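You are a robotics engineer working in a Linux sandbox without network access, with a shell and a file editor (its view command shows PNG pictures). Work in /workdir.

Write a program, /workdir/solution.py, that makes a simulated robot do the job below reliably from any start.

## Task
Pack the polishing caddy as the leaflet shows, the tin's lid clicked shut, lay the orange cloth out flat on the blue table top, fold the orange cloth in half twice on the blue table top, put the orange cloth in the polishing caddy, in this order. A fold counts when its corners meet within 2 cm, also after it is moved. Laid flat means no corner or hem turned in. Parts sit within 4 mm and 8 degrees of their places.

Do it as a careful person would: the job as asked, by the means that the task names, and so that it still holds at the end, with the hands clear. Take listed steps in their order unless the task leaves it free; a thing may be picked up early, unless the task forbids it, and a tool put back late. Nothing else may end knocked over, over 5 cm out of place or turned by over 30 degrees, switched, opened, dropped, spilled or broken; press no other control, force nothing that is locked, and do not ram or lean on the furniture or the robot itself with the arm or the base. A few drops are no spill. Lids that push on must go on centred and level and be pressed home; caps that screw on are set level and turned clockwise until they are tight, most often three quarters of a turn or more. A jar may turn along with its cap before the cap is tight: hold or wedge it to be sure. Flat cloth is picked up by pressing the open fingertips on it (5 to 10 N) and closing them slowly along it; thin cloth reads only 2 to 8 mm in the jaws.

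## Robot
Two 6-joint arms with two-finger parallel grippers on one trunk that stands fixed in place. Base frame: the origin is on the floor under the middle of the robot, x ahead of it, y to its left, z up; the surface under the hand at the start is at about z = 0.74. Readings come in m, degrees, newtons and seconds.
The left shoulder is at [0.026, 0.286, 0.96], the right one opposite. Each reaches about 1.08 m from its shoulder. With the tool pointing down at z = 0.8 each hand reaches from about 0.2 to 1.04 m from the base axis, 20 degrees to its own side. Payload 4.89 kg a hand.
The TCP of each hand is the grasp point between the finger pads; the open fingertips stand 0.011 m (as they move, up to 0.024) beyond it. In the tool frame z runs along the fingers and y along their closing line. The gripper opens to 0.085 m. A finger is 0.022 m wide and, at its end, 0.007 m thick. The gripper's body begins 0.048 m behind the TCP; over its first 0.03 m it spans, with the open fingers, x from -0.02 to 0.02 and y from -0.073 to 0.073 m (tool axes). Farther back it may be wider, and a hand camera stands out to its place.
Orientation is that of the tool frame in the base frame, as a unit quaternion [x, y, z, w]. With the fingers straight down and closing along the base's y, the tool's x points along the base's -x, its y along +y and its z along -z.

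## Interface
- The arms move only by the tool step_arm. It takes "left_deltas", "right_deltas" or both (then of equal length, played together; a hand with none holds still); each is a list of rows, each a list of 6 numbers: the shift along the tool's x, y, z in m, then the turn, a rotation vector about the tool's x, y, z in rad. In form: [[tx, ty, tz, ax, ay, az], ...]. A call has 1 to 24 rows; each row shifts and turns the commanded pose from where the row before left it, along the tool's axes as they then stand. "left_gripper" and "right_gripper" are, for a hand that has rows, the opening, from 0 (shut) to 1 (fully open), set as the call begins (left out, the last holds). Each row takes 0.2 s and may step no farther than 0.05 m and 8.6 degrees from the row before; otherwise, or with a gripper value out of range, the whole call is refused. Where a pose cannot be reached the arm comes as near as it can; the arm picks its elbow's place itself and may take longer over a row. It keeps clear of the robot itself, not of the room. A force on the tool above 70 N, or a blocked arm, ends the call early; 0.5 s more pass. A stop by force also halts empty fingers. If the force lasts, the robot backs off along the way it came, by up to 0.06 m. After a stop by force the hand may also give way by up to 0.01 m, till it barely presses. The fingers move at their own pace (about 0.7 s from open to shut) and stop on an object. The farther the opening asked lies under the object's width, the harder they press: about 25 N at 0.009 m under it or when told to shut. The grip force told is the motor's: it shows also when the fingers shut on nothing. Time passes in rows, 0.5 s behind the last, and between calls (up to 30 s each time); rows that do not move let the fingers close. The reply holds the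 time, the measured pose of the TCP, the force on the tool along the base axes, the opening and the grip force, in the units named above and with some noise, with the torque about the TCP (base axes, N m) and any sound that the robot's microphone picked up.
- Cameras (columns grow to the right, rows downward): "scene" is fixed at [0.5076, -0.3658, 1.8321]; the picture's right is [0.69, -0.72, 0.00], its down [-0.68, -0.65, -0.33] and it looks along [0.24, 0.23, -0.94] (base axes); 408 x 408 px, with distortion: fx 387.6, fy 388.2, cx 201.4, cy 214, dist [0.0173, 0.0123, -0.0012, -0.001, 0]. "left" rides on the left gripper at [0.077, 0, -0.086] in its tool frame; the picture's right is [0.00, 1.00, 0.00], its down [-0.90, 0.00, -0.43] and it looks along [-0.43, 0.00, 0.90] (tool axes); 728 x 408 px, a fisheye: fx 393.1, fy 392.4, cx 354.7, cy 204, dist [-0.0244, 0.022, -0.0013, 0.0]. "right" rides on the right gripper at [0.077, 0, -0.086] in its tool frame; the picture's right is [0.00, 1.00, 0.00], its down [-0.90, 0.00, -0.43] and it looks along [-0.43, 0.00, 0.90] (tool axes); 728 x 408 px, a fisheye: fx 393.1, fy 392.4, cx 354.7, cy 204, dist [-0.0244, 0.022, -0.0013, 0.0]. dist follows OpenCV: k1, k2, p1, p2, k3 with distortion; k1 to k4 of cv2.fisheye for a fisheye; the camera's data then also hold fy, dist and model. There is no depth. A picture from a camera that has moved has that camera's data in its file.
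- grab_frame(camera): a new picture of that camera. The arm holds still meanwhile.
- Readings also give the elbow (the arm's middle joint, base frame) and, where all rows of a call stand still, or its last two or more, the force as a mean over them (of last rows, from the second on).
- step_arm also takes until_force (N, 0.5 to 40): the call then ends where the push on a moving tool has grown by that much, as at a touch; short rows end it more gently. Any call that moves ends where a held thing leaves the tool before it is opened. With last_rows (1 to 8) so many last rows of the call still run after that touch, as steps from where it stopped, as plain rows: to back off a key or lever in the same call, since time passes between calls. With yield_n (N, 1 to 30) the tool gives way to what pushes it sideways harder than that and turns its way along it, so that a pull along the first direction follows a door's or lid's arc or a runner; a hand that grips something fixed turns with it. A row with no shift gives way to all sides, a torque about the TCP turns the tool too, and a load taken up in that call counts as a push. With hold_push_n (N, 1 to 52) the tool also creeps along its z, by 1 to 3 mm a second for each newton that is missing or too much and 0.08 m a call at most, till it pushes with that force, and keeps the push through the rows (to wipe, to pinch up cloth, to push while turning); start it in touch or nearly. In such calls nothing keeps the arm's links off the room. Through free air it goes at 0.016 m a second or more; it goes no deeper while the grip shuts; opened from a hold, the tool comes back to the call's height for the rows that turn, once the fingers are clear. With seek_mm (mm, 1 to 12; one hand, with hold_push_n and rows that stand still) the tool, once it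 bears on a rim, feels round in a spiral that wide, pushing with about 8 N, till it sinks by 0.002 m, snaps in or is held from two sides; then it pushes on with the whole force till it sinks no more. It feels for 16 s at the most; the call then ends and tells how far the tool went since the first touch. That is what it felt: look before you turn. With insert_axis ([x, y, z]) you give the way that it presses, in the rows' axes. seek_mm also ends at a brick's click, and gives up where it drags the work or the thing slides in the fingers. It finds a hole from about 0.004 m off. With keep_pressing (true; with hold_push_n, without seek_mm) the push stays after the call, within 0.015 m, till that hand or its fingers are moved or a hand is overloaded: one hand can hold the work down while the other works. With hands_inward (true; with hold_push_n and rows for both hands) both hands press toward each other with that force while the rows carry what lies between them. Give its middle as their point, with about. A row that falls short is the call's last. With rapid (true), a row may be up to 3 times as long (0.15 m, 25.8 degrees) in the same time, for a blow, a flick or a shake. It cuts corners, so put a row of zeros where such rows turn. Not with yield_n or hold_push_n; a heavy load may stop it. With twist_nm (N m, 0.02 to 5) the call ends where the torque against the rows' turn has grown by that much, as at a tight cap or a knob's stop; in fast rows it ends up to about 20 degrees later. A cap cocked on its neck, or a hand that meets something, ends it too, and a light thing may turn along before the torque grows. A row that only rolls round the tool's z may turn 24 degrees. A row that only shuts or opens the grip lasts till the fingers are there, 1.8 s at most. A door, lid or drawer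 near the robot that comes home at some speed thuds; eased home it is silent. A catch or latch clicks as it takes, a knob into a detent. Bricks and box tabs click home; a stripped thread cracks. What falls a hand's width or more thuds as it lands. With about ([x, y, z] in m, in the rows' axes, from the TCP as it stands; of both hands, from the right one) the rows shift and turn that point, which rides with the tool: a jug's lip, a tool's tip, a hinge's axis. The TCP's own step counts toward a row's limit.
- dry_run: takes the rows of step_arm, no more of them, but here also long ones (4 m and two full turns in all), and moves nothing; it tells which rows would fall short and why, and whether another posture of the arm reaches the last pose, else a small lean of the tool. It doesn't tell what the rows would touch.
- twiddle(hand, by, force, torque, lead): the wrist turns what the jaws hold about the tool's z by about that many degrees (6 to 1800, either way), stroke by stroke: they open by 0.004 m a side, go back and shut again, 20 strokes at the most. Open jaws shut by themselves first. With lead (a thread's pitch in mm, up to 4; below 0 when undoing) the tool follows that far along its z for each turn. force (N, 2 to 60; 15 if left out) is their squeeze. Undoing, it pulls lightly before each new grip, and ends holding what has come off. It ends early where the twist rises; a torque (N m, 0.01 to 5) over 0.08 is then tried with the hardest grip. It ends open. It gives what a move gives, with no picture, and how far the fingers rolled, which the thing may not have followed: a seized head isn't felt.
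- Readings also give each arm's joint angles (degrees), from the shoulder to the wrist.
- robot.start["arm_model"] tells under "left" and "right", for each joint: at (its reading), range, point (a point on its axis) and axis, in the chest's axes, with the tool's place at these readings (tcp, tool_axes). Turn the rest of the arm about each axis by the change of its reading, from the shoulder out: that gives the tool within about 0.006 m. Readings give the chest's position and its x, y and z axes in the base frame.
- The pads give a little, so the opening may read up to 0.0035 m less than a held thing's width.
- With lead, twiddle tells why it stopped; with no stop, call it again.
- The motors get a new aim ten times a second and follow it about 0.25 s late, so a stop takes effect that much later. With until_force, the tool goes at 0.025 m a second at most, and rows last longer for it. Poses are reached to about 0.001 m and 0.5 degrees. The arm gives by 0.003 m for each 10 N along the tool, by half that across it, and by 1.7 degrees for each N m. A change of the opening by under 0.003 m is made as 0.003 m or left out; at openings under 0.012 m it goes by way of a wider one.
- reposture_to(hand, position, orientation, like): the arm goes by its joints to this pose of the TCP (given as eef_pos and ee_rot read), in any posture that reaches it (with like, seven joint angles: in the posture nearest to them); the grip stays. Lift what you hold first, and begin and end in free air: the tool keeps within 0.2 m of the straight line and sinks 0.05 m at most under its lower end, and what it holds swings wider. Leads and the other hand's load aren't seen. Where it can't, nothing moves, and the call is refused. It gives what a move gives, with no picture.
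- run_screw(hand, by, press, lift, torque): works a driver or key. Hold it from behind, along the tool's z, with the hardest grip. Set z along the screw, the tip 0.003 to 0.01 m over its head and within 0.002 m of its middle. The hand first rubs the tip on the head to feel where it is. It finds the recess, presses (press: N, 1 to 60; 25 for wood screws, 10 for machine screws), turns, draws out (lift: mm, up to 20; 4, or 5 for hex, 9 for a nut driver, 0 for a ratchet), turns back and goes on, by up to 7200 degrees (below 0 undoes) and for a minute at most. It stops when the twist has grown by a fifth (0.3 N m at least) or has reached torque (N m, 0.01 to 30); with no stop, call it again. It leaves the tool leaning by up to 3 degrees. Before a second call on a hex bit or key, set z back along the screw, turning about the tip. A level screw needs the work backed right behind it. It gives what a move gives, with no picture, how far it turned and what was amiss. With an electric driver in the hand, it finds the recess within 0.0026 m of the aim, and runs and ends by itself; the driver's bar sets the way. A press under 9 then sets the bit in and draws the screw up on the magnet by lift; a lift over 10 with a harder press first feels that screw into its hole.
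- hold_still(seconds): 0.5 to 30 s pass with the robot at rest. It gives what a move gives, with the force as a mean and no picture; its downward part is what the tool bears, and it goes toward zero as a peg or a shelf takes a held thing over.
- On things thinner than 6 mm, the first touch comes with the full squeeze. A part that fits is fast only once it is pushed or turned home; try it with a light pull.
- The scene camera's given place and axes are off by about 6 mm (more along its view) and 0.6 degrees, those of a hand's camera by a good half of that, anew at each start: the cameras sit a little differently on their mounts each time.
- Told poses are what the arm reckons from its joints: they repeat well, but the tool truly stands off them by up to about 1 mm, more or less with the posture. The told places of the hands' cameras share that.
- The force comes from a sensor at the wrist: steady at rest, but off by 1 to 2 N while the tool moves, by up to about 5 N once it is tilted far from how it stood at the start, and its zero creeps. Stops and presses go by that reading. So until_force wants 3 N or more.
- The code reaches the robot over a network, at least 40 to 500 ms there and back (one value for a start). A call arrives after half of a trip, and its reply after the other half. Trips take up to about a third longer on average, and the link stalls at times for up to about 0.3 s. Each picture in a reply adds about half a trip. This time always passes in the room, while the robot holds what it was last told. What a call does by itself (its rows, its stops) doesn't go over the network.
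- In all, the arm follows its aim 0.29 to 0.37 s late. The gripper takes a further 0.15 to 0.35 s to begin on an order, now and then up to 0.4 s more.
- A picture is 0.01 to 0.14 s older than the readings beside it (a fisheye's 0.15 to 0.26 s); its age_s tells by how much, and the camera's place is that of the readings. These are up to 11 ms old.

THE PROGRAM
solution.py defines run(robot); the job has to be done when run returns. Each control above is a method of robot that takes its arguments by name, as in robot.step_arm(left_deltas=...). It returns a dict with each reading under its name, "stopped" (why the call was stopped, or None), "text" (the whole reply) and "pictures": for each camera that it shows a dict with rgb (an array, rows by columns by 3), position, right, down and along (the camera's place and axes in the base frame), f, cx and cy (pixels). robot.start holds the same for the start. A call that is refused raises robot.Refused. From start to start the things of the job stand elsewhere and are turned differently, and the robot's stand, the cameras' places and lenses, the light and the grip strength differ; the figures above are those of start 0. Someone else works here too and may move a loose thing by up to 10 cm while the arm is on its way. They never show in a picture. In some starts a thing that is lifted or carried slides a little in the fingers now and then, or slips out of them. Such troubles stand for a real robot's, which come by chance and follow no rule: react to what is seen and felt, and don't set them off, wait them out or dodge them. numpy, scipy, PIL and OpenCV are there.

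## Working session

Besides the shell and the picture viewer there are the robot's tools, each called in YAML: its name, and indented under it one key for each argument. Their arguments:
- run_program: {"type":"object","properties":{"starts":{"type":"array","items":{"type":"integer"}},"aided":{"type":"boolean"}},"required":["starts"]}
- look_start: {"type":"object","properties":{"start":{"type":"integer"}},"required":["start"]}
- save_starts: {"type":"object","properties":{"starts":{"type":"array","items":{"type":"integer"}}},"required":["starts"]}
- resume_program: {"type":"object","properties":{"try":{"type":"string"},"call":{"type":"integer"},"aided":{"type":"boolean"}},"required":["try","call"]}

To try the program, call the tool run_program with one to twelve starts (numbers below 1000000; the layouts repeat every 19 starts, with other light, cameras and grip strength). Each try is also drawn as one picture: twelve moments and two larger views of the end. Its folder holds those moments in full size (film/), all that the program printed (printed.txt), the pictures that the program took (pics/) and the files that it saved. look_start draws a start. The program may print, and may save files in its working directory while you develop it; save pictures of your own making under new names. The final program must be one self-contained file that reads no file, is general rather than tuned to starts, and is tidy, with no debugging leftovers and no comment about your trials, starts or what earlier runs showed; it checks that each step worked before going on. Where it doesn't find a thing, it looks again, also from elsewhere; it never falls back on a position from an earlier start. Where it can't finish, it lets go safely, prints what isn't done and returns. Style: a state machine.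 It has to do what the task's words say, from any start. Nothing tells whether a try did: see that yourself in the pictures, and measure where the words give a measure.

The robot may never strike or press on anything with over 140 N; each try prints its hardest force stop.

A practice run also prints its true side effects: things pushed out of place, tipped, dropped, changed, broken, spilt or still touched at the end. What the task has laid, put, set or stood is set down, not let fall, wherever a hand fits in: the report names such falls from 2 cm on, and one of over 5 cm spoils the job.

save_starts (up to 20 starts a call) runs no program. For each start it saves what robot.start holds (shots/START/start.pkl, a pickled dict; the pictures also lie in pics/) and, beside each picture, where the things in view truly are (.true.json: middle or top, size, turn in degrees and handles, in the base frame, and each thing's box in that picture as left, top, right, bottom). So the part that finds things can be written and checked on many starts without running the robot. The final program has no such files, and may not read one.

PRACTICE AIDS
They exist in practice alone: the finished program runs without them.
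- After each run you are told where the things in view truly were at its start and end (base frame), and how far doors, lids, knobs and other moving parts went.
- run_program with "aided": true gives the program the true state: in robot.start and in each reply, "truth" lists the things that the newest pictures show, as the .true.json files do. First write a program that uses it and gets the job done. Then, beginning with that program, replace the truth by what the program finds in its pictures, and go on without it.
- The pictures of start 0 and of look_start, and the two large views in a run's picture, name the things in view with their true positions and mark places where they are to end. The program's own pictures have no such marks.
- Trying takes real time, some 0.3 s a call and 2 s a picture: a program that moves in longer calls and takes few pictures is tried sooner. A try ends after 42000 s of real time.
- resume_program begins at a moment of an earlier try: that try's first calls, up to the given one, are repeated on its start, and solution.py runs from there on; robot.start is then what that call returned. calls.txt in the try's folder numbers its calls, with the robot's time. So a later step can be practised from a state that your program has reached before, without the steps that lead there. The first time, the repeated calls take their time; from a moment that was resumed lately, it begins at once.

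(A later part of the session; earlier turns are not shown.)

View /workdir/runs/021_start0/film.png

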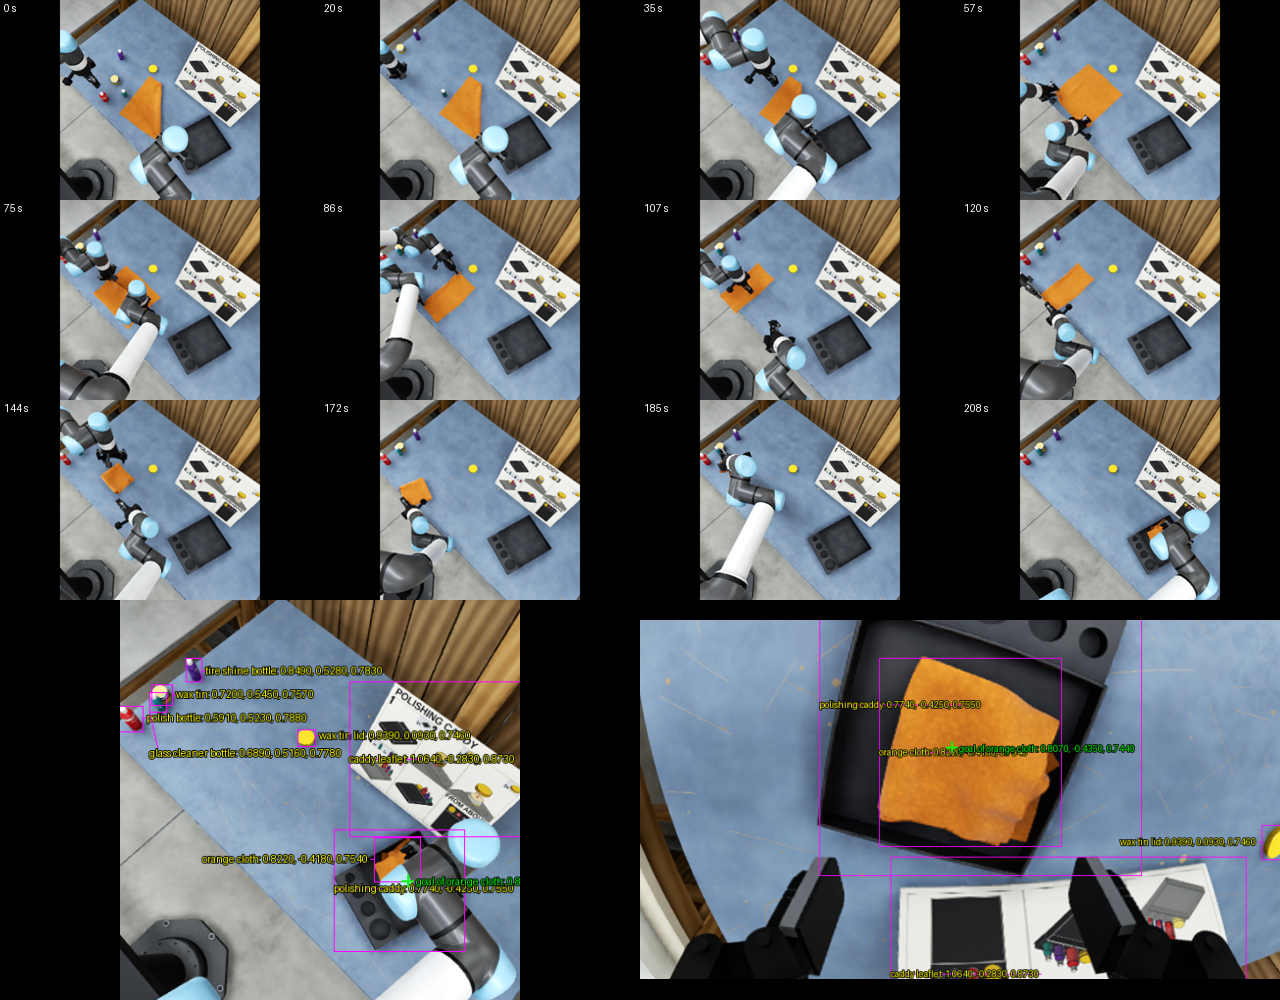

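```bash
cd /workdir; cut -c1-260 runs/021_start12/log.txt | head -130; python3 an5.py 021 omega,zc3,drag
```

```text
7 {'dr': -0.005, 'dl': -0.008, 'lay': (55, 33), 'zc': 0.008, 'mid': 12, 'out': 0.042, 'omega': -145, 'zc3': 0.006, 'drag': 0.05, 'f1': 4, 'at': 0.15, 'over': 0.02, 'bearing': 84, 'tilt0': 55, 'tilt1': 50, 'H': 0.11, 'depth': 0.022, 'ex': -0.003, 'ey': 0.003, '
#1 t5.5 run.clear 24 {'left_gripper': 0.21} l [0.5793, 0.5204, 0.854] F[0.1, 0.7, -0.5] w0.0184
#2 t6.3 run.clear 1 {'left_gripper': 0.21} l [0.5793, 0.5203, 0.8815] F[0.0, 0.9, -0.3] w0.0184
#3 t11.0 run.clear 20 {'left_gripper': 0.21} l [0.7145, 0.5206, 0.8813] F[0.8, 0.7, -1.1] w0.0184
#4 t16.5 run.clear 24 {'left_gripper': 0.21} l [0.6234, 0.5199, 0.8808] F[-0.2, 0.4, 0.2] w0.0184
#5 t22.0 run.clear 24 {'left_gripper': 0.21} l [0.5274, 0.5202, 0.8812] F[0.1, 1.0, -0.5] w0.0184
#6 t27.4 run.clear 24 {'left_gripper': 0.21} l [0.7003, 0.5202, 0.8261] F[-0.2, 0.1, -0.8] w0.0184
#7 t28.7 run.clear 2 {'left_gripper': 0.21} l [0.7003, 0.5201, 0.8814] F[0.0, 0.7, -0.8] w0.0184
#8 t32.7 run.clear 12 {'left_gripper': 1.0, 'right_gripper': 1.0} l [0.6097, 0.0503, 1.0196] F[0.5, 0.7, 0.0] w0.0852 r [0.5598, -0.2496, 1.0] F[0.2, 0.0, 0.1] w0.0852
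#9 pic p00_heap_l
heap own [[0.487, 0.182, 0.741], [0.536, -0.122, 0.747], [0.606, 0.172, 0.742], [0.791, 0.225, 0.741]] open 0.64 top 0.763 out [[0.487, 0.182], [0.536, -0.122], [0.794, 0.122], [0.791, 0.225]] gap 430
#10 t36.9 pinch._go 13 {'right_gripper': 0.47, 'left_gripper': 0.47} l [0.7774, 0.2115, 0.768] F[0.0, 0.7, -0.2] w0.0404 r [0.5031, 0.1733, 0.7678] F[0.2, -0.1, 0.4] w0.0404
#11 t38.4 spread.pinch 4 {'hold_push_n': 6} l [0.7777, 0.2111, 0.7633] F[-1.9, 0.7, 7.3] w0.0408 r [0.5031, 0.1736, 0.7628] F[-0.8, -0.3, 7.4] w0.0408
#12 t40.1 spread.pinch 1 {'right_gripper': 0.0, 'left_gripper': 0.0} l [0.7781, 0.2104, 0.7655] F[0.7, -1.4, 8.8] w0.0024 r [0.5045, 0.1726, 0.7648] F[-0.2, -2.8, 10.8] w0.0024
#13 t41.1 spread.pinch 2 {} l [0.7781, 0.2104, 0.7655] F[0.6, -1.3, 8.9] w0.0024 r [0.5045, 0.1726, 0.7648] F[-0.2, -2.4, 10.9] w0.0024
#14 t42.2 spread.pinch 2 {} l [0.777, 0.2113, 0.7906] F[-0.1, 0.9, -0.7] w0.0024 r [0.5035, 0.1727, 0.7895] F[0.4, -0.4, 0.0] w0.0024
#15 t43.3 spread.pinch 2 {} l [0.7771, 0.2114, 0.7905] F[0.2, 1.1, -0.6] w0.0024 r [0.5035, 0.1727, 0.7894] F[0.1, -0.3, 0.2] w0.0024
#16 t48.2 spread._go 21 {} l [0.7766, 0.2176, 1.0682] F[0.8, 0.9, -0.4] w0.0024 r [0.7758, -0.0573, 1.0674] F[-1.0, 1.6, -0.8] w0.0024
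#17 t52.9 spread._go 20 {} l [0.4704, 0.2178, 0.7696] F[0.6, 0.9, 0.0] w0.0024 r [0.4694, -0.0575, 0.7692] F[-0.5, 1.0, 0.2] w0.0024
#18 t54.5 release._go 5 {'left_gripper': 0.35, 'right_gripper': 0.35} l [0.4842, 0.2184, 0.7768] F[0.2, 1.2, -0.5] w0.0304 r [0.483, -0.0573, 0.7767] F[-1.0, 1.1, -0.7] w0.0304
#19 t56.8 release._go 8 {} l [0.4439, 0.2183, 0.8567] F[1.0, 0.9, -0.5] w0.0304 r [0.4427, -0.0579, 0.8562] F[-0.7, 1.0, -0.3] w0.0304
#20 t60.1 spread._go 13 {'left_gripper': 1.0, 'right_gripper': 1.0} l [0.5827, 0.1089, 1.0999] F[-0.3, 0.7, -0.5] w0.0848 r [0.5419, -0.2198, 0.9994] F[0.1, 0.1, -0.1] w0.0848
#21 pic p01_flat_r
flat own [[0.456, -0.077, 0.741], [0.765, -0.079, 0.745], [0.767, 0.236, 0.741], [0.456, 0.236, 0.741]] open 0.99 top 0.75 out [[0.456, 0.236], [0.456, -0.077], [0.765, -0.079], [0.767, 0.236]] gap 441
#22 pic p02_flat_l
flat own [[0.456, -0.077, 0.741], [0.765, -0.079, 0.745], [0.767, 0.236, 0.741], [0.456, 0.236, 0.741]] open 0.99 top 0.75 out [[0.456, 0.236], [0.456, -0.077], [0.765, -0.079], [0.767, 0.236]] gap 441
#23 t64.0 pinch._go 15 {'right_gripper': 0.59, 'left_gripper': 0.59} l [0.6038, 0.2204, 0.7665] F[0.1, 0.1, -0.6] w0.05 r [0.6058, -0.0621, 0.7658] F[0.3, 0.0, 0.2] w0.05
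#24 t65.5 fold1.pinch 4 {'hold_push_n': 8} l [0.6037, 0.2205, 0.7626] F[-0.1, -0.2, 9.4] w0.0504 r [0.606, -0.0622, 0.7621] F[-1.3, -1.3, 9.8] w0.0504
#25 t67.1 fold1.pinch 1 {'right_gripper': 0.0, 'left_gripper': 0.0} l [0.6042, 0.2208, 0.7657] F[-2.5, 0.0, 11.2] w0.0092 r [0.6068, -0.0619, 0.7652] F[0.5, 1.5, 10.1] w0.0036
#26 t68.1 fold1.pinch 2 {} l [0.6046, 0.2209, 0.7656] F[-2.2, -0.9, 13.1] w0.0052 r [0.6066, -0.0619, 0.7652] F[1.6, -0.5, 10.8] w0.0036
#27 t69.8 fold1.pinch 2 {} l [0.6034, 0.2212, 0.7906] F[0.0, 0.0, -0.9] w0.0024 r [0.605, -0.0625, 0.79] F[-0.1, -0.1, -0.2] w0.0028
#28 t70.9 fold1.pinch 2 {} l [0.6035, 0.2212, 0.7906] F[-0.2, 0.0, -1.0] w0.0024 r [0.605, -0.0624, 0.79] F[0.1, 0.0, -0.4] w0.0028
#29 t72.8 fold1._go 6 {} l [0.6047, 0.2207, 0.9379] F[0.2, 0.7, -0.9] w0.0024 r [0.6071, -0.0616, 0.9378] F[0.6, 0.2, -0.3] w0.0028
up1 own [[0.614, -0.082, 0.772], [0.615, -0.081, 0.775], [0.615, 0.237, 0.768], [0.607, 0.236, 0.774]] open 0.11 top 0.929 out [[0.597, 0.236], [0.607, -0.082], [0.614, -0.082], [0.615, 0.237]] gap 319
#30 t76.9 fold1._go 13 {} l [0.7421, -0.0533, 0.9284] F[0.0, 0.2, -0.3] w0.0024 r [0.4594, -0.0569, 0.9304] F[0.1, 0.2, -0.3] w0.0028
#31 t78.0 run.fold1 2 {} l [0.742, -0.0532, 0.9284] F[0.3, 0.5, -0.1] w0.0024 r [0.4594, -0.057, 0.9304] F[0.1, 0.0, -0.4] w0.0028
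#32 t83.1 fold1._go 18 {} l [0.7412, 0.1506, 0.7652] F[2.4, -1.8, -0.5] w0.0024 r [0.4592, 0.1403, 0.7734] F[-0.7, 1.0, -0.7] w0.0028
#33 t84.8 release._go 5 {'left_gripper': 0.35, 'right_gripper': 0.35} l [0.7417, 0.1418, 0.7775] F[2.8, -0.8, -0.7] w0.0304 r [0.4596, 0.1286, 0.7812] F[-0.7, 1.0, -0.7] w0.03
#34 t86.9 release._go 7 {} l [0.7423, 0.1615, 0.8574] F[1.9, -1.5, -1.2] w0.0304 r [0.4591, 0.1481, 0.8622] F[-0.7, 0.9, -1.0] w0.03
#35 t89.6 fold1._go 10 {'right_gripper': 1.0, 'left_gripper': 1.0} l [0.6106, 0.1991, 0.9501] F[-0.2, 0.5, -1.0] w0.0852 r [0.4406, -0.1008, 0.9209] F[-0.4, -0.1, 0.3] w0.0852
#36 t92.5 fold1._go 10 {} l [0.6003, 0.0992, 1.0194] F[-0.1, 1.0, -0.3] w0.0852 r [0.4411, -0.1309, 0.9013] F[-1.4, -0.5, -0.3] w0.0852
#37 pic p03_fold1_l
fold1 own [[0.442, -0.011, 0.743], [0.44, -0.01, 0.744], [0.758, -0.012, 0.743], [0.758, -0.006, 0.742]] open 0.51 top 0.757 out [[0.447, 0.145], [0.44, -0.01], [0.758, -0.012], [0.763, 0.149]] gap 318
#38 t95.7 press._go 12 {'left_gripper': 1.0} l [0.594, 0.0674, 0.7646] F[0.6, 1.0, 0.2] w0.0852
#39 t96.7 pull.press 2 {} l [0.5941, 0.0675, 0.7649] F[0.8, 0.9, 0.2] w0.0852
#40 t98.3 pull.press 4 {'until_force': 3} l [0.5942, 0.0671, 0.7535] F[0.1, 1.0, 1.2] w0.0852 stopped in row 4 (left hand): the force on the tool changed by as much as was asked; the commanded pose now lies on the row's line, as far along as the tool got
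#41 t99.4 pull.press 2 {'hold_push_n': np.float64(4.2)} l [0.5939, 0.0673, 0.7531] F[0.5, 0.6, 4.2] w0.0852
#42 t103.3 pull._go 16 {'hold_push_n': np.float64(4.2)} l [0.5407, 0.2269, 0.7528] F[0.7, -1.5, 4.8] w0.0852
#43 t104.5 run.pull 3 {} l [0.5393, 0.2279, 0.8119] F[0.4, 0.8, -1.1] w0.0852
#44 t107.2 pull._go 10 {} l [0.5597, 0.24, 1.0207] F[-0.2, 0.2, -0.7] w0.0852 r [0.4402, -0.0201, 0.9014] F[-2.1, -0.3, -0.1] w0.0852
#45 t108.3 run.pull 2 {} l [0.5597, 0.2398, 1.0205] F[-0.1, 0.1, -0.4] w0.0852
#46 pic p04_slid_l
slid own [[0.392, 0.147, 0.732], [0.389, 0.148, 0.735], [0.701, 0.143, 0.744], [0.702, 0.148, 0.742]] open 0.52 top 0.756 out [[0.395, 0.305], [0.389, 0.148], [0.701, 0.143], [0.712, 0.303]] gap 313
over [0.0269, 0.014] skew -0.6376
#47 t112.0 clamp._go 15 {'left_gripper': 0.78, 'right_gripper': 0.78} l [0.3877, 0.3259, 0.7552] F[2.5, -1.4, -0.3] w0.0664 r [0.3891, 0.1265, 0.7552] F[-3.1, -0.7, -0.9] w0.0664
pre own [[0.392, 0.147, 0.732], [0.389, 0.148, 0.735], [0.701, 0.143, 0.744], [0.702, 0.148, 0.742]] open 0.52 top 0.756 out [[0.395, 0.305], [0.389, 0.148], [0.701, 0.143], [0.712, 0.303]] gap 313
#48 t113.5 clamp._go 4 {} l [0.3926, 0.2815, 0.7544] F[2.1, -0.8, -0.9] w0.0664 r [0.3937, 0.1715, 0.7562] F[-2.7, -0.5, -0.1] w0.0664
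low own [[0.392, 0.151, 0.732], [0.388, 0.15, 0.734], [0.701, 0.143, 0.744], [0.702, 0.148, 0.742]] open 0.52 top 0.756 out [[0.395, 0.305], [0.388, 0.15], [0.701, 0.143], [0.712, 0.303]] gap 314
#49 t115.0 clamp._go 4 {} l [0.3927, 0.2816, 0.7854] F[2.3, -1.6, -1.1] w0.0664 r [0.3938, 0.1713, 0.7867] F[-2.5, -0.6, -0.8] w0.0664
raised own [[0.393, 0.154, 0.763], [0.391, 0.154, 0.766], [0.701, 0.143, 0.744], [0.702, 0.148, 0.742]] open 0.52 top 0.766 out [[0.395, 0.3], [0.391, 0.154], [0.701, 0.143], [0.712, 0.303]] gap 311
#50 t116.5 clamp._go 1 {'left_gripper': 0.49, 'right_gripper': 0.49} l [0.3918, 0.2925, 0.7789] F[2.5, -1.9, -1.2] w0.0424 r [0.3922, 0.1605, 0.7801] F[-2.6, -0.6, -0.4] w0.0424
#51 t118.0 clamp._go 1 {'left_gripper': 0.31, 'right_gripper': 0.31} l [0.3914, 0.2985, 0.7735] F[2.1, -1.9, 0.0] w0.0264 r [0.3921, 0.1546, 0.7743] F[-2.8, -0.1, -0.1] w0.0264
#52 t119.5 clamp._go 1 {'left_gripper': 0.15, 'right_gripper': 0.15} l [0.3904, 0.302, 0.768] F[2.3, -1.5, -0.4] w0.0132 r [0.3915, 0.1507, 0.7692] F[-2.8, -0.4, -0.5] w0.0132
#53 t120.9 clamp._go 1 {'left_gripper': 0.0, 'right_gripper': 0.0} l [0.3907, 0.3057, 0.764] F[2.3, -2.2, -0.3] w0.002 r [0.3915, 0.1478, 0.7651] F[-2.4, 0.2, -0.4] w0.0024
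#54 t122.0 fold2.clamp 2 {} l [0.3907, 0.3057, 0.764] F[2.0, -2.1, -0.3] w0.002 r [0.3915, 0.1478, 0.7651] F[-2.5, -0.1, -0.3] w0.0024
#55 pic p05_shut2_r
shut2 own [[0.391, 0.158, 0.758], [0.389, 0.155, 0.761], [0.701, 0.143, 0.744], [0.702, 0.148, 0.742]] open 0.52 top 0.763 out [[0.395, 0.3], [0.389, 0.155], [0.701, 0.143], [0.712, 0.303]] gap 313
#56 t125.2 fold2._go 12 {} l [0.5519, 0.3074, 0.8715] F[1.4, -4.0, -0.8] w0.002 r [0.5409, 0.1438, 0.8736] F[-3.4, 1.5, -1.1] w0.002
#57 pic p06_mid_l
mid own [[0.541, 0.157, 0.871], [0.541, 0.152, 0.872], [0.701, 0.142, 0.744], [0.701, 0.148, 0.742]] open 0.33 top 0.872 out [[0.52, 0.145], [0.701, 0.142], [0.712, 0.303], [0.524, 0.306]] gap 206
#58 pic p07_mid_r
mid own [[0.54, 0.157, 0.871], [0.541, 0.153, 0.872], [0.701, 0.142, 0.744], [0.701, 0.148, 0.742]] open 0.33 top 0.872 out [[0.52, 0.145], [0.701, 0.142], [0.712, 0.303], [0.524, 0.306]] gap 206
far moved [[0.0, -0.001, 0.0], [0.0, 0.0, 0.0]]
#59 t128.5 fold2._go 12 {} l [0.714, 0.3033, 0.7698] F[1.2, -4.4, -1.2] w0.0024 r [0.691, 0.1457, 0.7715] F[-1.1, 2.1, -0.5] w0.0024
#60 pic p08_over2_r
over2 own [[0.694, 0.156, 0.764], [0.691, 0.152, 0.766], [0.701, 0.141, 0.744], [0.701, 0.147, 0.742]] open 0.25 top 0.778 out [[0.561, 0.144], [0.701, 0.141], [0.716, 0.302], [0.575, 0.304]] gap 26
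#61 t130.2 fold2._go 2 {'left_gripper': 0.21, 'right_gripper': 0.21} l [0.713, 0.2988, 0.7769] F[1.8, -1.3, -1.4] w0.0184 r [0.6906, 0.15, 0.7796] F[-2.2, -0.9, -0.2] w0.0184
open2 own [[0.701, 0.154, 0.768], [0.693, 0.152, 0.768], [0.701, 0.141, 0.744], [0.701, 0.147, 0.742]] open 0.26 top 0.776 out [[0.556, 0.145], [0.701, 0.141], [0.717, 0.301], [0.572, 0.303]] gap 27
#62 t131.9 fold2._go 5 {} l [0.7179, 0.3406, 0.7772] F[2.3, -1.8, -0.8] w0.0184 r [0.6948, 0.1091, 0.7792] F[-2.2, -0.8, -0.1] w0.0184
out2 own [[0.702, 0.148, 0.745], [0.7, 0.147, 0.744], [0.701, 0.141, 0.743], [0.701, 0.147, 0.741]] open 0.26 top 0.776 out [[0.556, 0.145], [0.701, 0.141], [0.717, 0.302], [0.572, 0.303]] gap 7
#63 t133.2 fold2._go 2 {} l [0.7177, 0.3402, 0.8672] F[1.8, -1.4, -0.9] w0.0184 r [0.695, 0.1088, 0.8692] F[-2.8, -0.8, -0.4] w0.0184
#64 t137.5 fold2._go 18 {'left_gripper': 1.0, 'right_gripper': 1.0} l [0.6462, 0.2037, 0.9506] F[0.0, 0.9, -0.7] w0.0852 r [0.5101, 0.0097, 0.8815] F[-1.8, -0.2, 0.0] w0.0852
#65 pic p09_fold2_l
fold2 own [[0.702, 0.148, 0.745], [0.7, 0.147, 0.744], [0.701, 0.141, 0.743], [0.701, 0.147, 0.741]] open 0.26 top 0.776 out [[0.556, 0.145], [0.701, 0.141], [0.717, 0.302], [0.572, 0.303]] gap 7
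#66 t139.3 press._go 5 {'left_gripper': 0.0} l [0.6671, 0.1855, 0.7816] F[0.2, 0.6, 0.0] w0.0
#67 t140.3 swing.press 2 {} l [0.6671, 0.1856, 0.7818] F[0.4, 0.8, 0.0] w0.0
#68 t142.1 swing.press 4 {'until_force': 3} l [0.667, 0.1854, 0.7682] F[-0.1, 0.7, 1.3] w0.0 stopped in row 4 (left hand): the force on the tool changed by as much as was asked; the commanded pose now lies on the row's line, as far along as the tool got
#69 t143.1 swing.press 2 {'hold_push_n': np.float64(4.0)} l [0.6675, 0.1859, 0.7677] F[-1.0, 0.1, 3.7] w0.0
pressed own [[0.705, 0.15, 0.745], [0.703, 0.148, 0.744], [0.701, 0.142, 0.743], [0.701, 0.147, 0.741]] open 0.26 top 0.776 out [[0.556, 0.145], [0.701, 0.142], [0.717, 0.302], [0.572, 0.303]] gap 9
#70 t147.6 swing._go 19 {'hold_push_n': np.float64(4.0)} l [0.4236, 0.2057, 0.7672] F[2.3, -0.3, 4.9] w0.0
#71 t148.9 run.swing 3 {} l [0.4229, 0.2052, 0.8263] F[-0.3, 0.9, -0.5] w0.0
#72 t150.5 swing._go 5 {'left_gripper': 1.0} l [0.4804, 0.2355, 0.9713] F[0.0, 0.9, -0.4] w0.0852
#73 t151.6 run.swing 2 {} l [0.4803, 0.2353, 0.9708] F[0.3, 0.8, -0.5] w0.0852
#74 pic p10_twisted_l
twisted own [[0.383, 0.172, 0.738], [0.383, 0.173, 0.736], [0.377, 0.177, 0.733], [0.382, 0.176, 0.733]] open 0.26 top 0.775 out [[0.377, 0.177], [0.533, 0.142], [0.552, 0.287], [0.397, 0.323]] gap 9
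#75 t154.0 carry._go 8 {} l [0.4202, 0.5794, 1.0007] F[0.2, 0.3, -0.2] w0.0852
#76 pic p11_plan_s
option 25.6684 -65.6684 -90 55 40 0.1493 0.0801
#77 t156.5 clamp._go 7 {'right_gripper': 0.8} r [0.3892, 0.1496, 0.7533] F[-2.6, -0.3, -0.1] w0.068
pre own [[0.383, 0.172, 0.738], [0.383, 0.173, 0.736], [0.377, 0.177, 0.733], [0.382, 0.176, 0.733]] open 0.26 top 0.775 out [[0.377, 0.177], [0.533, 0.142], [0.552, 0.287], [0.397, 0.323]] gap 9
#78 t158.0 clamp._go 4 {} r [0.3937, 0.1938, 0.7538] F[-2.5, -0.6, -0.6] w0.068
low own [[0.383, 0.172, 0.738], [0.383, 0.173, 0.736], [0.377, 0.177, 0.733], [0.382, 0.176, 0.733]] open 0.26 top 0.775 out [[0.377, 0.177], [0.533, 0.142], [0.552, 0.287], [0.397, 0.323]] gap 9
#79 t159.5 clamp._go 4 {} r [0.3938, 0.1938, 0.7845] F[-2.7, -0.1, -0.6] w0.068
raised own [[0.385, 0.177, 0.767], [0.385, 0.177, 0.765], [0.378, 0.181, 0.762], [0.383, 0.18, 0.76]] open 0.26 top 0.775 out [[0.378, 0.181], [0.533, 0.142], [0.552, 0.287], [0.397, 0.322]] gap 9
#80 t160.9 clamp._go 1 {'right_gripper': 0.49} r [0.393, 0.1818, 0.7769] F[-2.6, -0.2, 0.0] w0.042
#81 t162.4 clamp._go 1 {'right_gripper': 0.31} r [0.3918, 0.1757, 0.7715] F[-2.6, 0.1, 0.0] w0.026
#82 t163.9 clamp._go 1 {'right_gripper': 0.15} r [0.3914, 0.1719, 0.7662] F[-2.5, 0.1, -0.3] w0.0132
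#83 t165.4 clamp._go 1 {'right_gripper': 0.0} r [0.3913, 0.1689, 0.7628] F[-2.7, 0.4, 1.2] w0.004
#84 t166.5 carry.clamp 2 {} r [0.3913, 0.1688, 0.7627] F[-2.9, 0.3, 1.5] w0.004
#85 pic p12_shut3_r
shut3 own [[0.385, 0.173, 0.762], [0.384, 0.174, 0.76], [0.378, 0.179, 0.756], [0.383, 0.178, 0.755]] open 0.26 top 0.775 out [[0.378, 0.179], [0.533, 0.142], [0.551, 0.288], [0.395, 0.321]] gap 11
#86 t169.1 carry._go 9 {} r [0.5107, 0.2515, 1.0292] F[-1.9, -1.2, -0.5] w0.004
up3 own [[0.504, 0.256, 1.029], [0.503, 0.256, 1.028], [0.496, 0.26, 1.025], [0.501, 0.26, 1.023]] open 0.13 top 1.029 out [[0.5, 0.196], [0.546, 0.192], [0.609, 0.289], [0.46, 0.32]] gap 9
#87 pic p13_plan_s
option 25.6684 -65.6684 -90 55 40 0.1493 0.0801
#88 t174.8 carry._go 24 {} r [0.7665, -0.3677, 1.0936] F[-2.1, 1.5, -0.6] w0.004
#89 t175.9 carry._go 2 {} r [0.7782, -0.3951, 1.0027] F[-1.9, 1.5, -0.1] w0.004
#90 t176.9 run.carry 2 {} r [0.7783, -0.3952, 1.0026] F[-1.8, 1.8, -0.3] w0.004
hang3 own [[0.779, -0.388, 1.002], [0.78, -0.387, 1.001], [0.78, -0.379, 0.998], [0.781, -0.382, 0.996]] open 0.12 top 1.002 out [[0.715, -0.417], [0.738, -0.453], [0.851, -0.465], [0.811, -0.32]] gap 9
#91 t182.0 carry._go 22 {} r [0.5612, -0.2596, 0.7851] F[-1.5, 1.6, 0.1] w0.004
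over3 own [[0.562, -0.253, 0.783], [0.562, -0.252, 0.782], [0.563, -0.245, 0.777], [0.564, -0.248, 0.776]] open 0.23 top 0.783 out [[0.563, -0.245], [0.599, -0.393], [0.731, -0.361], [0.671, -0.213]] gap 10
#92 t183.1 carry._go 2 {'right_gripper': 0.26} r [0.5695, -0.2573, 0.7925] F[-1.5, 1.6, -0.6] w0.022
open3 own [[0.565, -0.25, 0.787], [0.565, -0.25, 0.785], [0.566, -0.243, 0.779], [0.566, -0.247, 0.778]] open 0.23 top 0.787 out [[0.566, -0.243], [0.599, -0.392], [0.733, -0.361], [0.673, -0.213]] gap 10
#93 t184.5 carry._go 4 {} r [0.5412, -0.2668, 0.8042] F[-1.2, 1.7, -0.8] w0.022
#94 t186.0 carry._go 4 {} r [0.5408, -0.2668, 0.8845] F[-0.7, 1.1, -0.3] w0.022
#95 t187.5 carry._go 4 {'right_gripper': 1.0} r [0.6433, -0.2906, 0.9716] F[-0.2, 0.4, 0.2] w0.0848
#96 pic p14_end_r
end own [[0.557, -0.252, 0.749], [0.558, -0.25, 0.748], [0.559, -0.243, 0.746], [0.558, -0.246, 0.745]] open 0.24 top 0.779 out [[0.559, -0.243], [0.599, -0.393], [0.732, -0.361], [0.673, -0.213]] gap 9
tray [[-0.086, -0.076, 0.002], [0.069, -0.073, 0.001], [0.07, 0.064, 0.013], [-0.088, 0.042, 0.003]]
# 7 {'omega': -160, 'zc3': 0.0, 'drag': 0.035}
   f1 B-A -1,0 C-D 2,-9 droop -6,-3 shutA -3,6,19 shutD 0,0
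   over2 [24 h33] 0,2 -4,0 1,-9 | fold2 [15 h32] 14,0 14,-3 2,-9 | twisted [31 h31] -7,-17 -8,-27 -9,3 | end [27 h39] 5,14 -2,27 10,4
# 8 {'omega': -145, 'zc3': 0.0, 'drag': 0.035}
   f1 B-A -1,3 C-D 1,-11 droop -9,-7 shutA -4,6,23 shutD -5,4
   over2 [26 h36] -3,1 -5,0 1,-11 | fold2 [9 h36] 5,-3 3,-1 0,-9 | twisted [15 h36] -7,-10 -5,-11 -12,0 | end [12 h37] -6,2 -8,-1 1,8
# 0 {'omega': -160, 'zc3': 0.006, 'drag': 0.035}
   f1 B-A 1,2 C-D 0,-7 droop 5,7 shutA 1,10,13 shutD 0,0
   over2 [21 h40] -3,6 -6,4 -1,-7 | fold2 [7 h38] 2,0 3,-1 -1,-7 | twisted [10 h38] 0,-4 -2,-5 -6,3 | end [29 h38] 1,-20 2,-19 7,-29
# 16 {'omega': -145, 'zc3': 0.006, 'drag': 0.035}
   f1 B-A 0,-1 C-D 3,-9 droop -6,-2 shutA -1,7,23 shutD 0,0
   over2 [24 h39] 1,1 -5,-2 2,-10 | fold2 [11 h38] 10,-5 8,-4 2,-10 | twisted [14 h38] -6,-13 -4,-11 -10,-1 | end [13 h34] 0,13 -2,8 -2,10
# 14 {'omega': -160, 'zc3': 0.0, 'drag': 0.035}
   f1 B-A -1,0 C-D 4,-8 droop -6,-3 shutA -2,5,18 shutD 0,0
   over2 [25 h40] -2,3 -7,-1 2,-8 | fold2 [9 h40] 6,-5 3,-6 2,-8 | twisted [11 h39] -7,-9 -8,-6 -8,1 | end [9 h40] 6,7 2,7 1,6
# 2 {'omega': -145, 'zc3': 0.0, 'drag': 0.035}
   f1 B-A -3,0 C-D 1,-10 droop -7,-5 shutA -4,5,19 shutD -1,1
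   over2 [26 h38] -4,1 -5,-1 1,-10 | fold2 [11 h38] 9,-4 7,-8 1,-10 | twisted [13 h33] -7,-4 -12,6 -9,0
    ! #78 t171.3 clamp._go 7 {'right_gripper': ... ._go 7 {'right_gripper': 0.8} r [0.2898, 0.2515, 0.7475] F[3.9, 1.2, 1.8] w0.0685 the right forearm leant on something, up to 25 N
    ! #79 t172.4 clamp._go 4 {} r [0.2907, 0.2 ... earm leant on something, up to 29 N stopped in row 3 (right hand): the arm was blocked; the commanded pose is now the measured one
    !     if 'left the tool' not in self.last[ ...     if 'left the tool' not in self.last['stopped']: raise Trouble('stop')
    ! <run_path>.Trouble: stop ... <run_path>.Trouble: stop
# 3 {'omega': -160, 'zc3': 0.006, 'drag': 0.05}
   f1 B-A -2,2 C-D 1,-10 droop -6,-4 shutA -1,9,25 shutD 0,0
   over2 [27 h39] -4,0 -8,-4 1,-10 | fold2 [12 h37] 5,-10 5,-10 3,-9 | twisted [11 h36] -11,1 -10,0 -9,2 | end [15 h39] 9,12 5,9 8,9
# 12 {'omega': -145, 'zc3': 0.006, 'drag': 0.05}
   f1 B-A -2,1 C-D 0,-6 droop -8,-5 shutA -1,11,26 shutD 0,0
   over2 [26 h38] -7,9 -10,5 0,-6 | fold2 [7 h36] 1,1 -1,0 0,-6 | twisted [9 h35] 1,-4 1,-3 -5,1 | end [9 h39] -1,-6 0,-4 1,3
# 4 {'omega': -160, 'zc3': 0.0, 'drag': 0.05}
   f1 B-A -1,3 C-D 2,-9 droop -9,-6 shutA -3,5,23 shutD -8,7
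   over2 [27 h35] 1,1 -4,1 2,-8 | fold2 [9 h34] 8,-3 6,-2 2,-8 | twisted [15 h34] -8,-10 -6,-9 -10,1 | end [9 h36] 0,2 1,1 9,3
# 5 {'omega': -145, 'zc3': 0.0, 'drag': 0.05}
   f1 B-A -2,0 C-D 2,-9 droop -6,-4 shutA -2,6,19 shutD -11,2
   over2 [28 h34] -4,3 -8,-1 2,-9 | fold2 [10 h25] 9,-2 6,-3 2,-9 | twisted [15 h25] -2,-15 -2,-14 -9,-1 | end [26 h32] 11,8 9,6 25,10
    ! #1 t4.1 run.clear 24 {'left_gripper': 0. ...  the force on the tool passed its limit at 84 N (the readings are from after the stop); the commanded pose is now the measured one
# 17 {'omega': -160, 'zc3': 0.006, 'drag': 0.05}
   f1 B-A 0,-3 C-D 3,-7 droop -11,-6 shutA -3,10,29 shutD 0,0
   over2 [29 h42] -3,11 -8,4 3,-6 | fold2 [12 h41] 10,4 5,1 3,-6 | twisted [15 h41] -1,-14 -2,-9 -8,0 | end [16 h35] -8,-4 -5,-2 4,7
# 9 {'omega': -145, 'zc3': 0.006, 'drag': 0.05}
   f1 B-A 5,-3 C-D 6,-4 droop -8,0 shutA -1,6,23 shutD 0,0
   over2 [23 h55] 3,10 -7,3 6,-5 | fold2 [15 h47] 4,6 0,-9 5,-5 | twisted [15 h44] -1,-9 -10,4 -9,-1 | end [32 h40] 22,3 28,16 20,21
    ! #3 t10.5 run.clear 24 {'left_gripper': 0 ...  the force on the tool passed its limit at 70 N (the readings are from after the stop); the commanded pose is now the measured one
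```

```bash
cd /workdir; grep -h "^option" runs/021_start*/log.txt | awk 'NR%2==1'; echo; grep -l "left the tool" runs/0{06,07,08,09,10,11,12,13,14,15,20,21}_*/log.txt | wc -l; grep -h "left the tool" runs/0{12,13,14,15,20,21}_*/log.txt | grep -v "if 'left" | cut -c1-200 | head -12; echo; grep -h "left the tool" runs/017*/log.txt | cut -c1-420; cat tmp/v7.py; cat dev/data.py
```

```text
option 156.1639 -173.8812 90 55 40 0.0687 0.03
option 25.6684 -65.6684 -90 55 40 0.1493 0.0801
option 41.4717 -81.4717 -90 55 40 0.1401 0.0302
option 17.5719 -57.5719 -90 55 40 0.1608 0.034
option 39.1407 -79.1407 -90 55 40 0.188 0.0702
option 21.1443 -28.8557 -90 55 40 0.1854 0.0347
option 43.5724 -83.4099 -90 55 40 0.0969 0.0294
option 65.2173 -104.5898 -90 55 40 0.0888 0.0713
option 50.1603 -89.1926 -90 55 40 0.0838 0.0712
option 135.7246 -150.3451 90 55 40 0.0482 0.0621
option 37.6499 -77.6499 -90 55 40 0.1626 0.034
option 33.792 -72.4534 -90 55 40 0.0789 0.0699

18
STOP stopped in row 1 (right hand): the held thing left the tool; the commanded pose is now the measured one
STOP stopped in row 1 (right hand): the held thing left the tool; the commanded pose is now the measured one
STOP stopped in row 15 (right hand): the held thing left the tool; the commanded pose is now the measured one
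over3 t 129.9 r [0.7258, -0.4989, 0.808] F [0.7, -0.2, 1.0] w 0.0 gf 13.7 tq [-0.03, 0.17, 0.0] err [0.0, 0.0, 0.0, 0.0, 0.0, 0.0] stopped in row 15 (right hand): the held thing left the tool; the com
STOP stopped in row 1 (right hand): the held thing left the tool; the commanded pose is now the measured one
STOP stopped in row 1 (right hand): the held thing left the tool; the commanded pose is now the measured one
STOP stopped in row 1 (left hand): the held thing left the tool; the commanded pose is now the measured one
STOP stopped in row 1 (left hand): the held thing left the tool; the commanded pose is now the measured one
STOP stopped in row 1 (left hand): the held thing left the tool; the commanded pose is now the measured one
STOP stopped in row 7 (right hand): the held thing left the tool; the commanded pose is now the measured one
up3 t 106.9 r [0.6504, 0.0031, 0.9575] F [0.9, -0.8, -0.3] w 0.0 gf 22.5 tq [0.12, 0.11, -0.01] err [0.0, 0.0, 0.0, 0.0, 0.0, 0.0] hardest press of base, trunk or arm so far: 60 N stops so far: 1 stop
STOP stopped in row 1 (left hand): the held thing left the tool; the commanded pose is now the measured one

#17 t34.0 set_down.travel 11 {} l [0.8, -0.0297, 0.821] F[0.2, 0.0, 0.2] w0.0425 stopped in row 6 (left hand): the held thing left the tool; the commanded pose is now the measured one
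<run_path>.Trouble: stopped in row 6 (left hand): the held thing left the tool; the commanded pose is now the measured one
#63 t138.3 insert.travel 19 {} r [0.6832, -0.591, 0.8606] F[0.1, -0.1, 0.2] w0.0261 stopped in row 19 (right hand): the held thing left the tool; the commanded pose is now the measured one
<run_path>.Trouble: stopped in row 19 (right hand): the held thing left the tool; the commanded pose is now the measured one
exec(open('/workdir/dev/off.py').read())
I=[]
for s in (7,0,3,17):
  for tag in('heap','fold1','slid','fold2','twisted','end'):
    V=views('021',s,f'p*_{tag}_*'); T=V[-1].all['orange cloth']; O=np.array(T['corners']); m=O.mean(0)
    h=0.2 if tag in('heap','fold1','slid') else 0.14; size=h/150
    g=ground(m[0]-h,m[0]+h,m[1]-h,m[1]+h,size,TABLE+.003); v=V[-1]
    im=(remap(v.rgb,v.pixels(g))*255*(0.5+0.5*v.sees(g))[...,None]).astype(np.uint8).copy(); px=lambda p:tuple(((p-g[0,0])[:2]/size).round().astype(int).tolist())
    for p in O: cv2.circle(im,px(p),4,(0,255,0),1)
    for p in T['own_corners']: cv2.circle(im,px(np.array(p)),2,(255,0,255),-1)
    for p in find_cloth(V,m).corners: cv2.drawMarker(im,px(p),(255,255,255),0,8)
    I.append(im[:300,:300])
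mont(I,'tmp/m.png',6)
import sys,glob,pickle,numpy as np,cv2
def load(f):
    f=f[:-4]+'.pkl'; d=pickle.load(open(f,'rb'))
    if 'rgb' not in d: d['rgb']=cv2.imread(f[:-4]+'.png')[...,::-1].copy()
    return d
```

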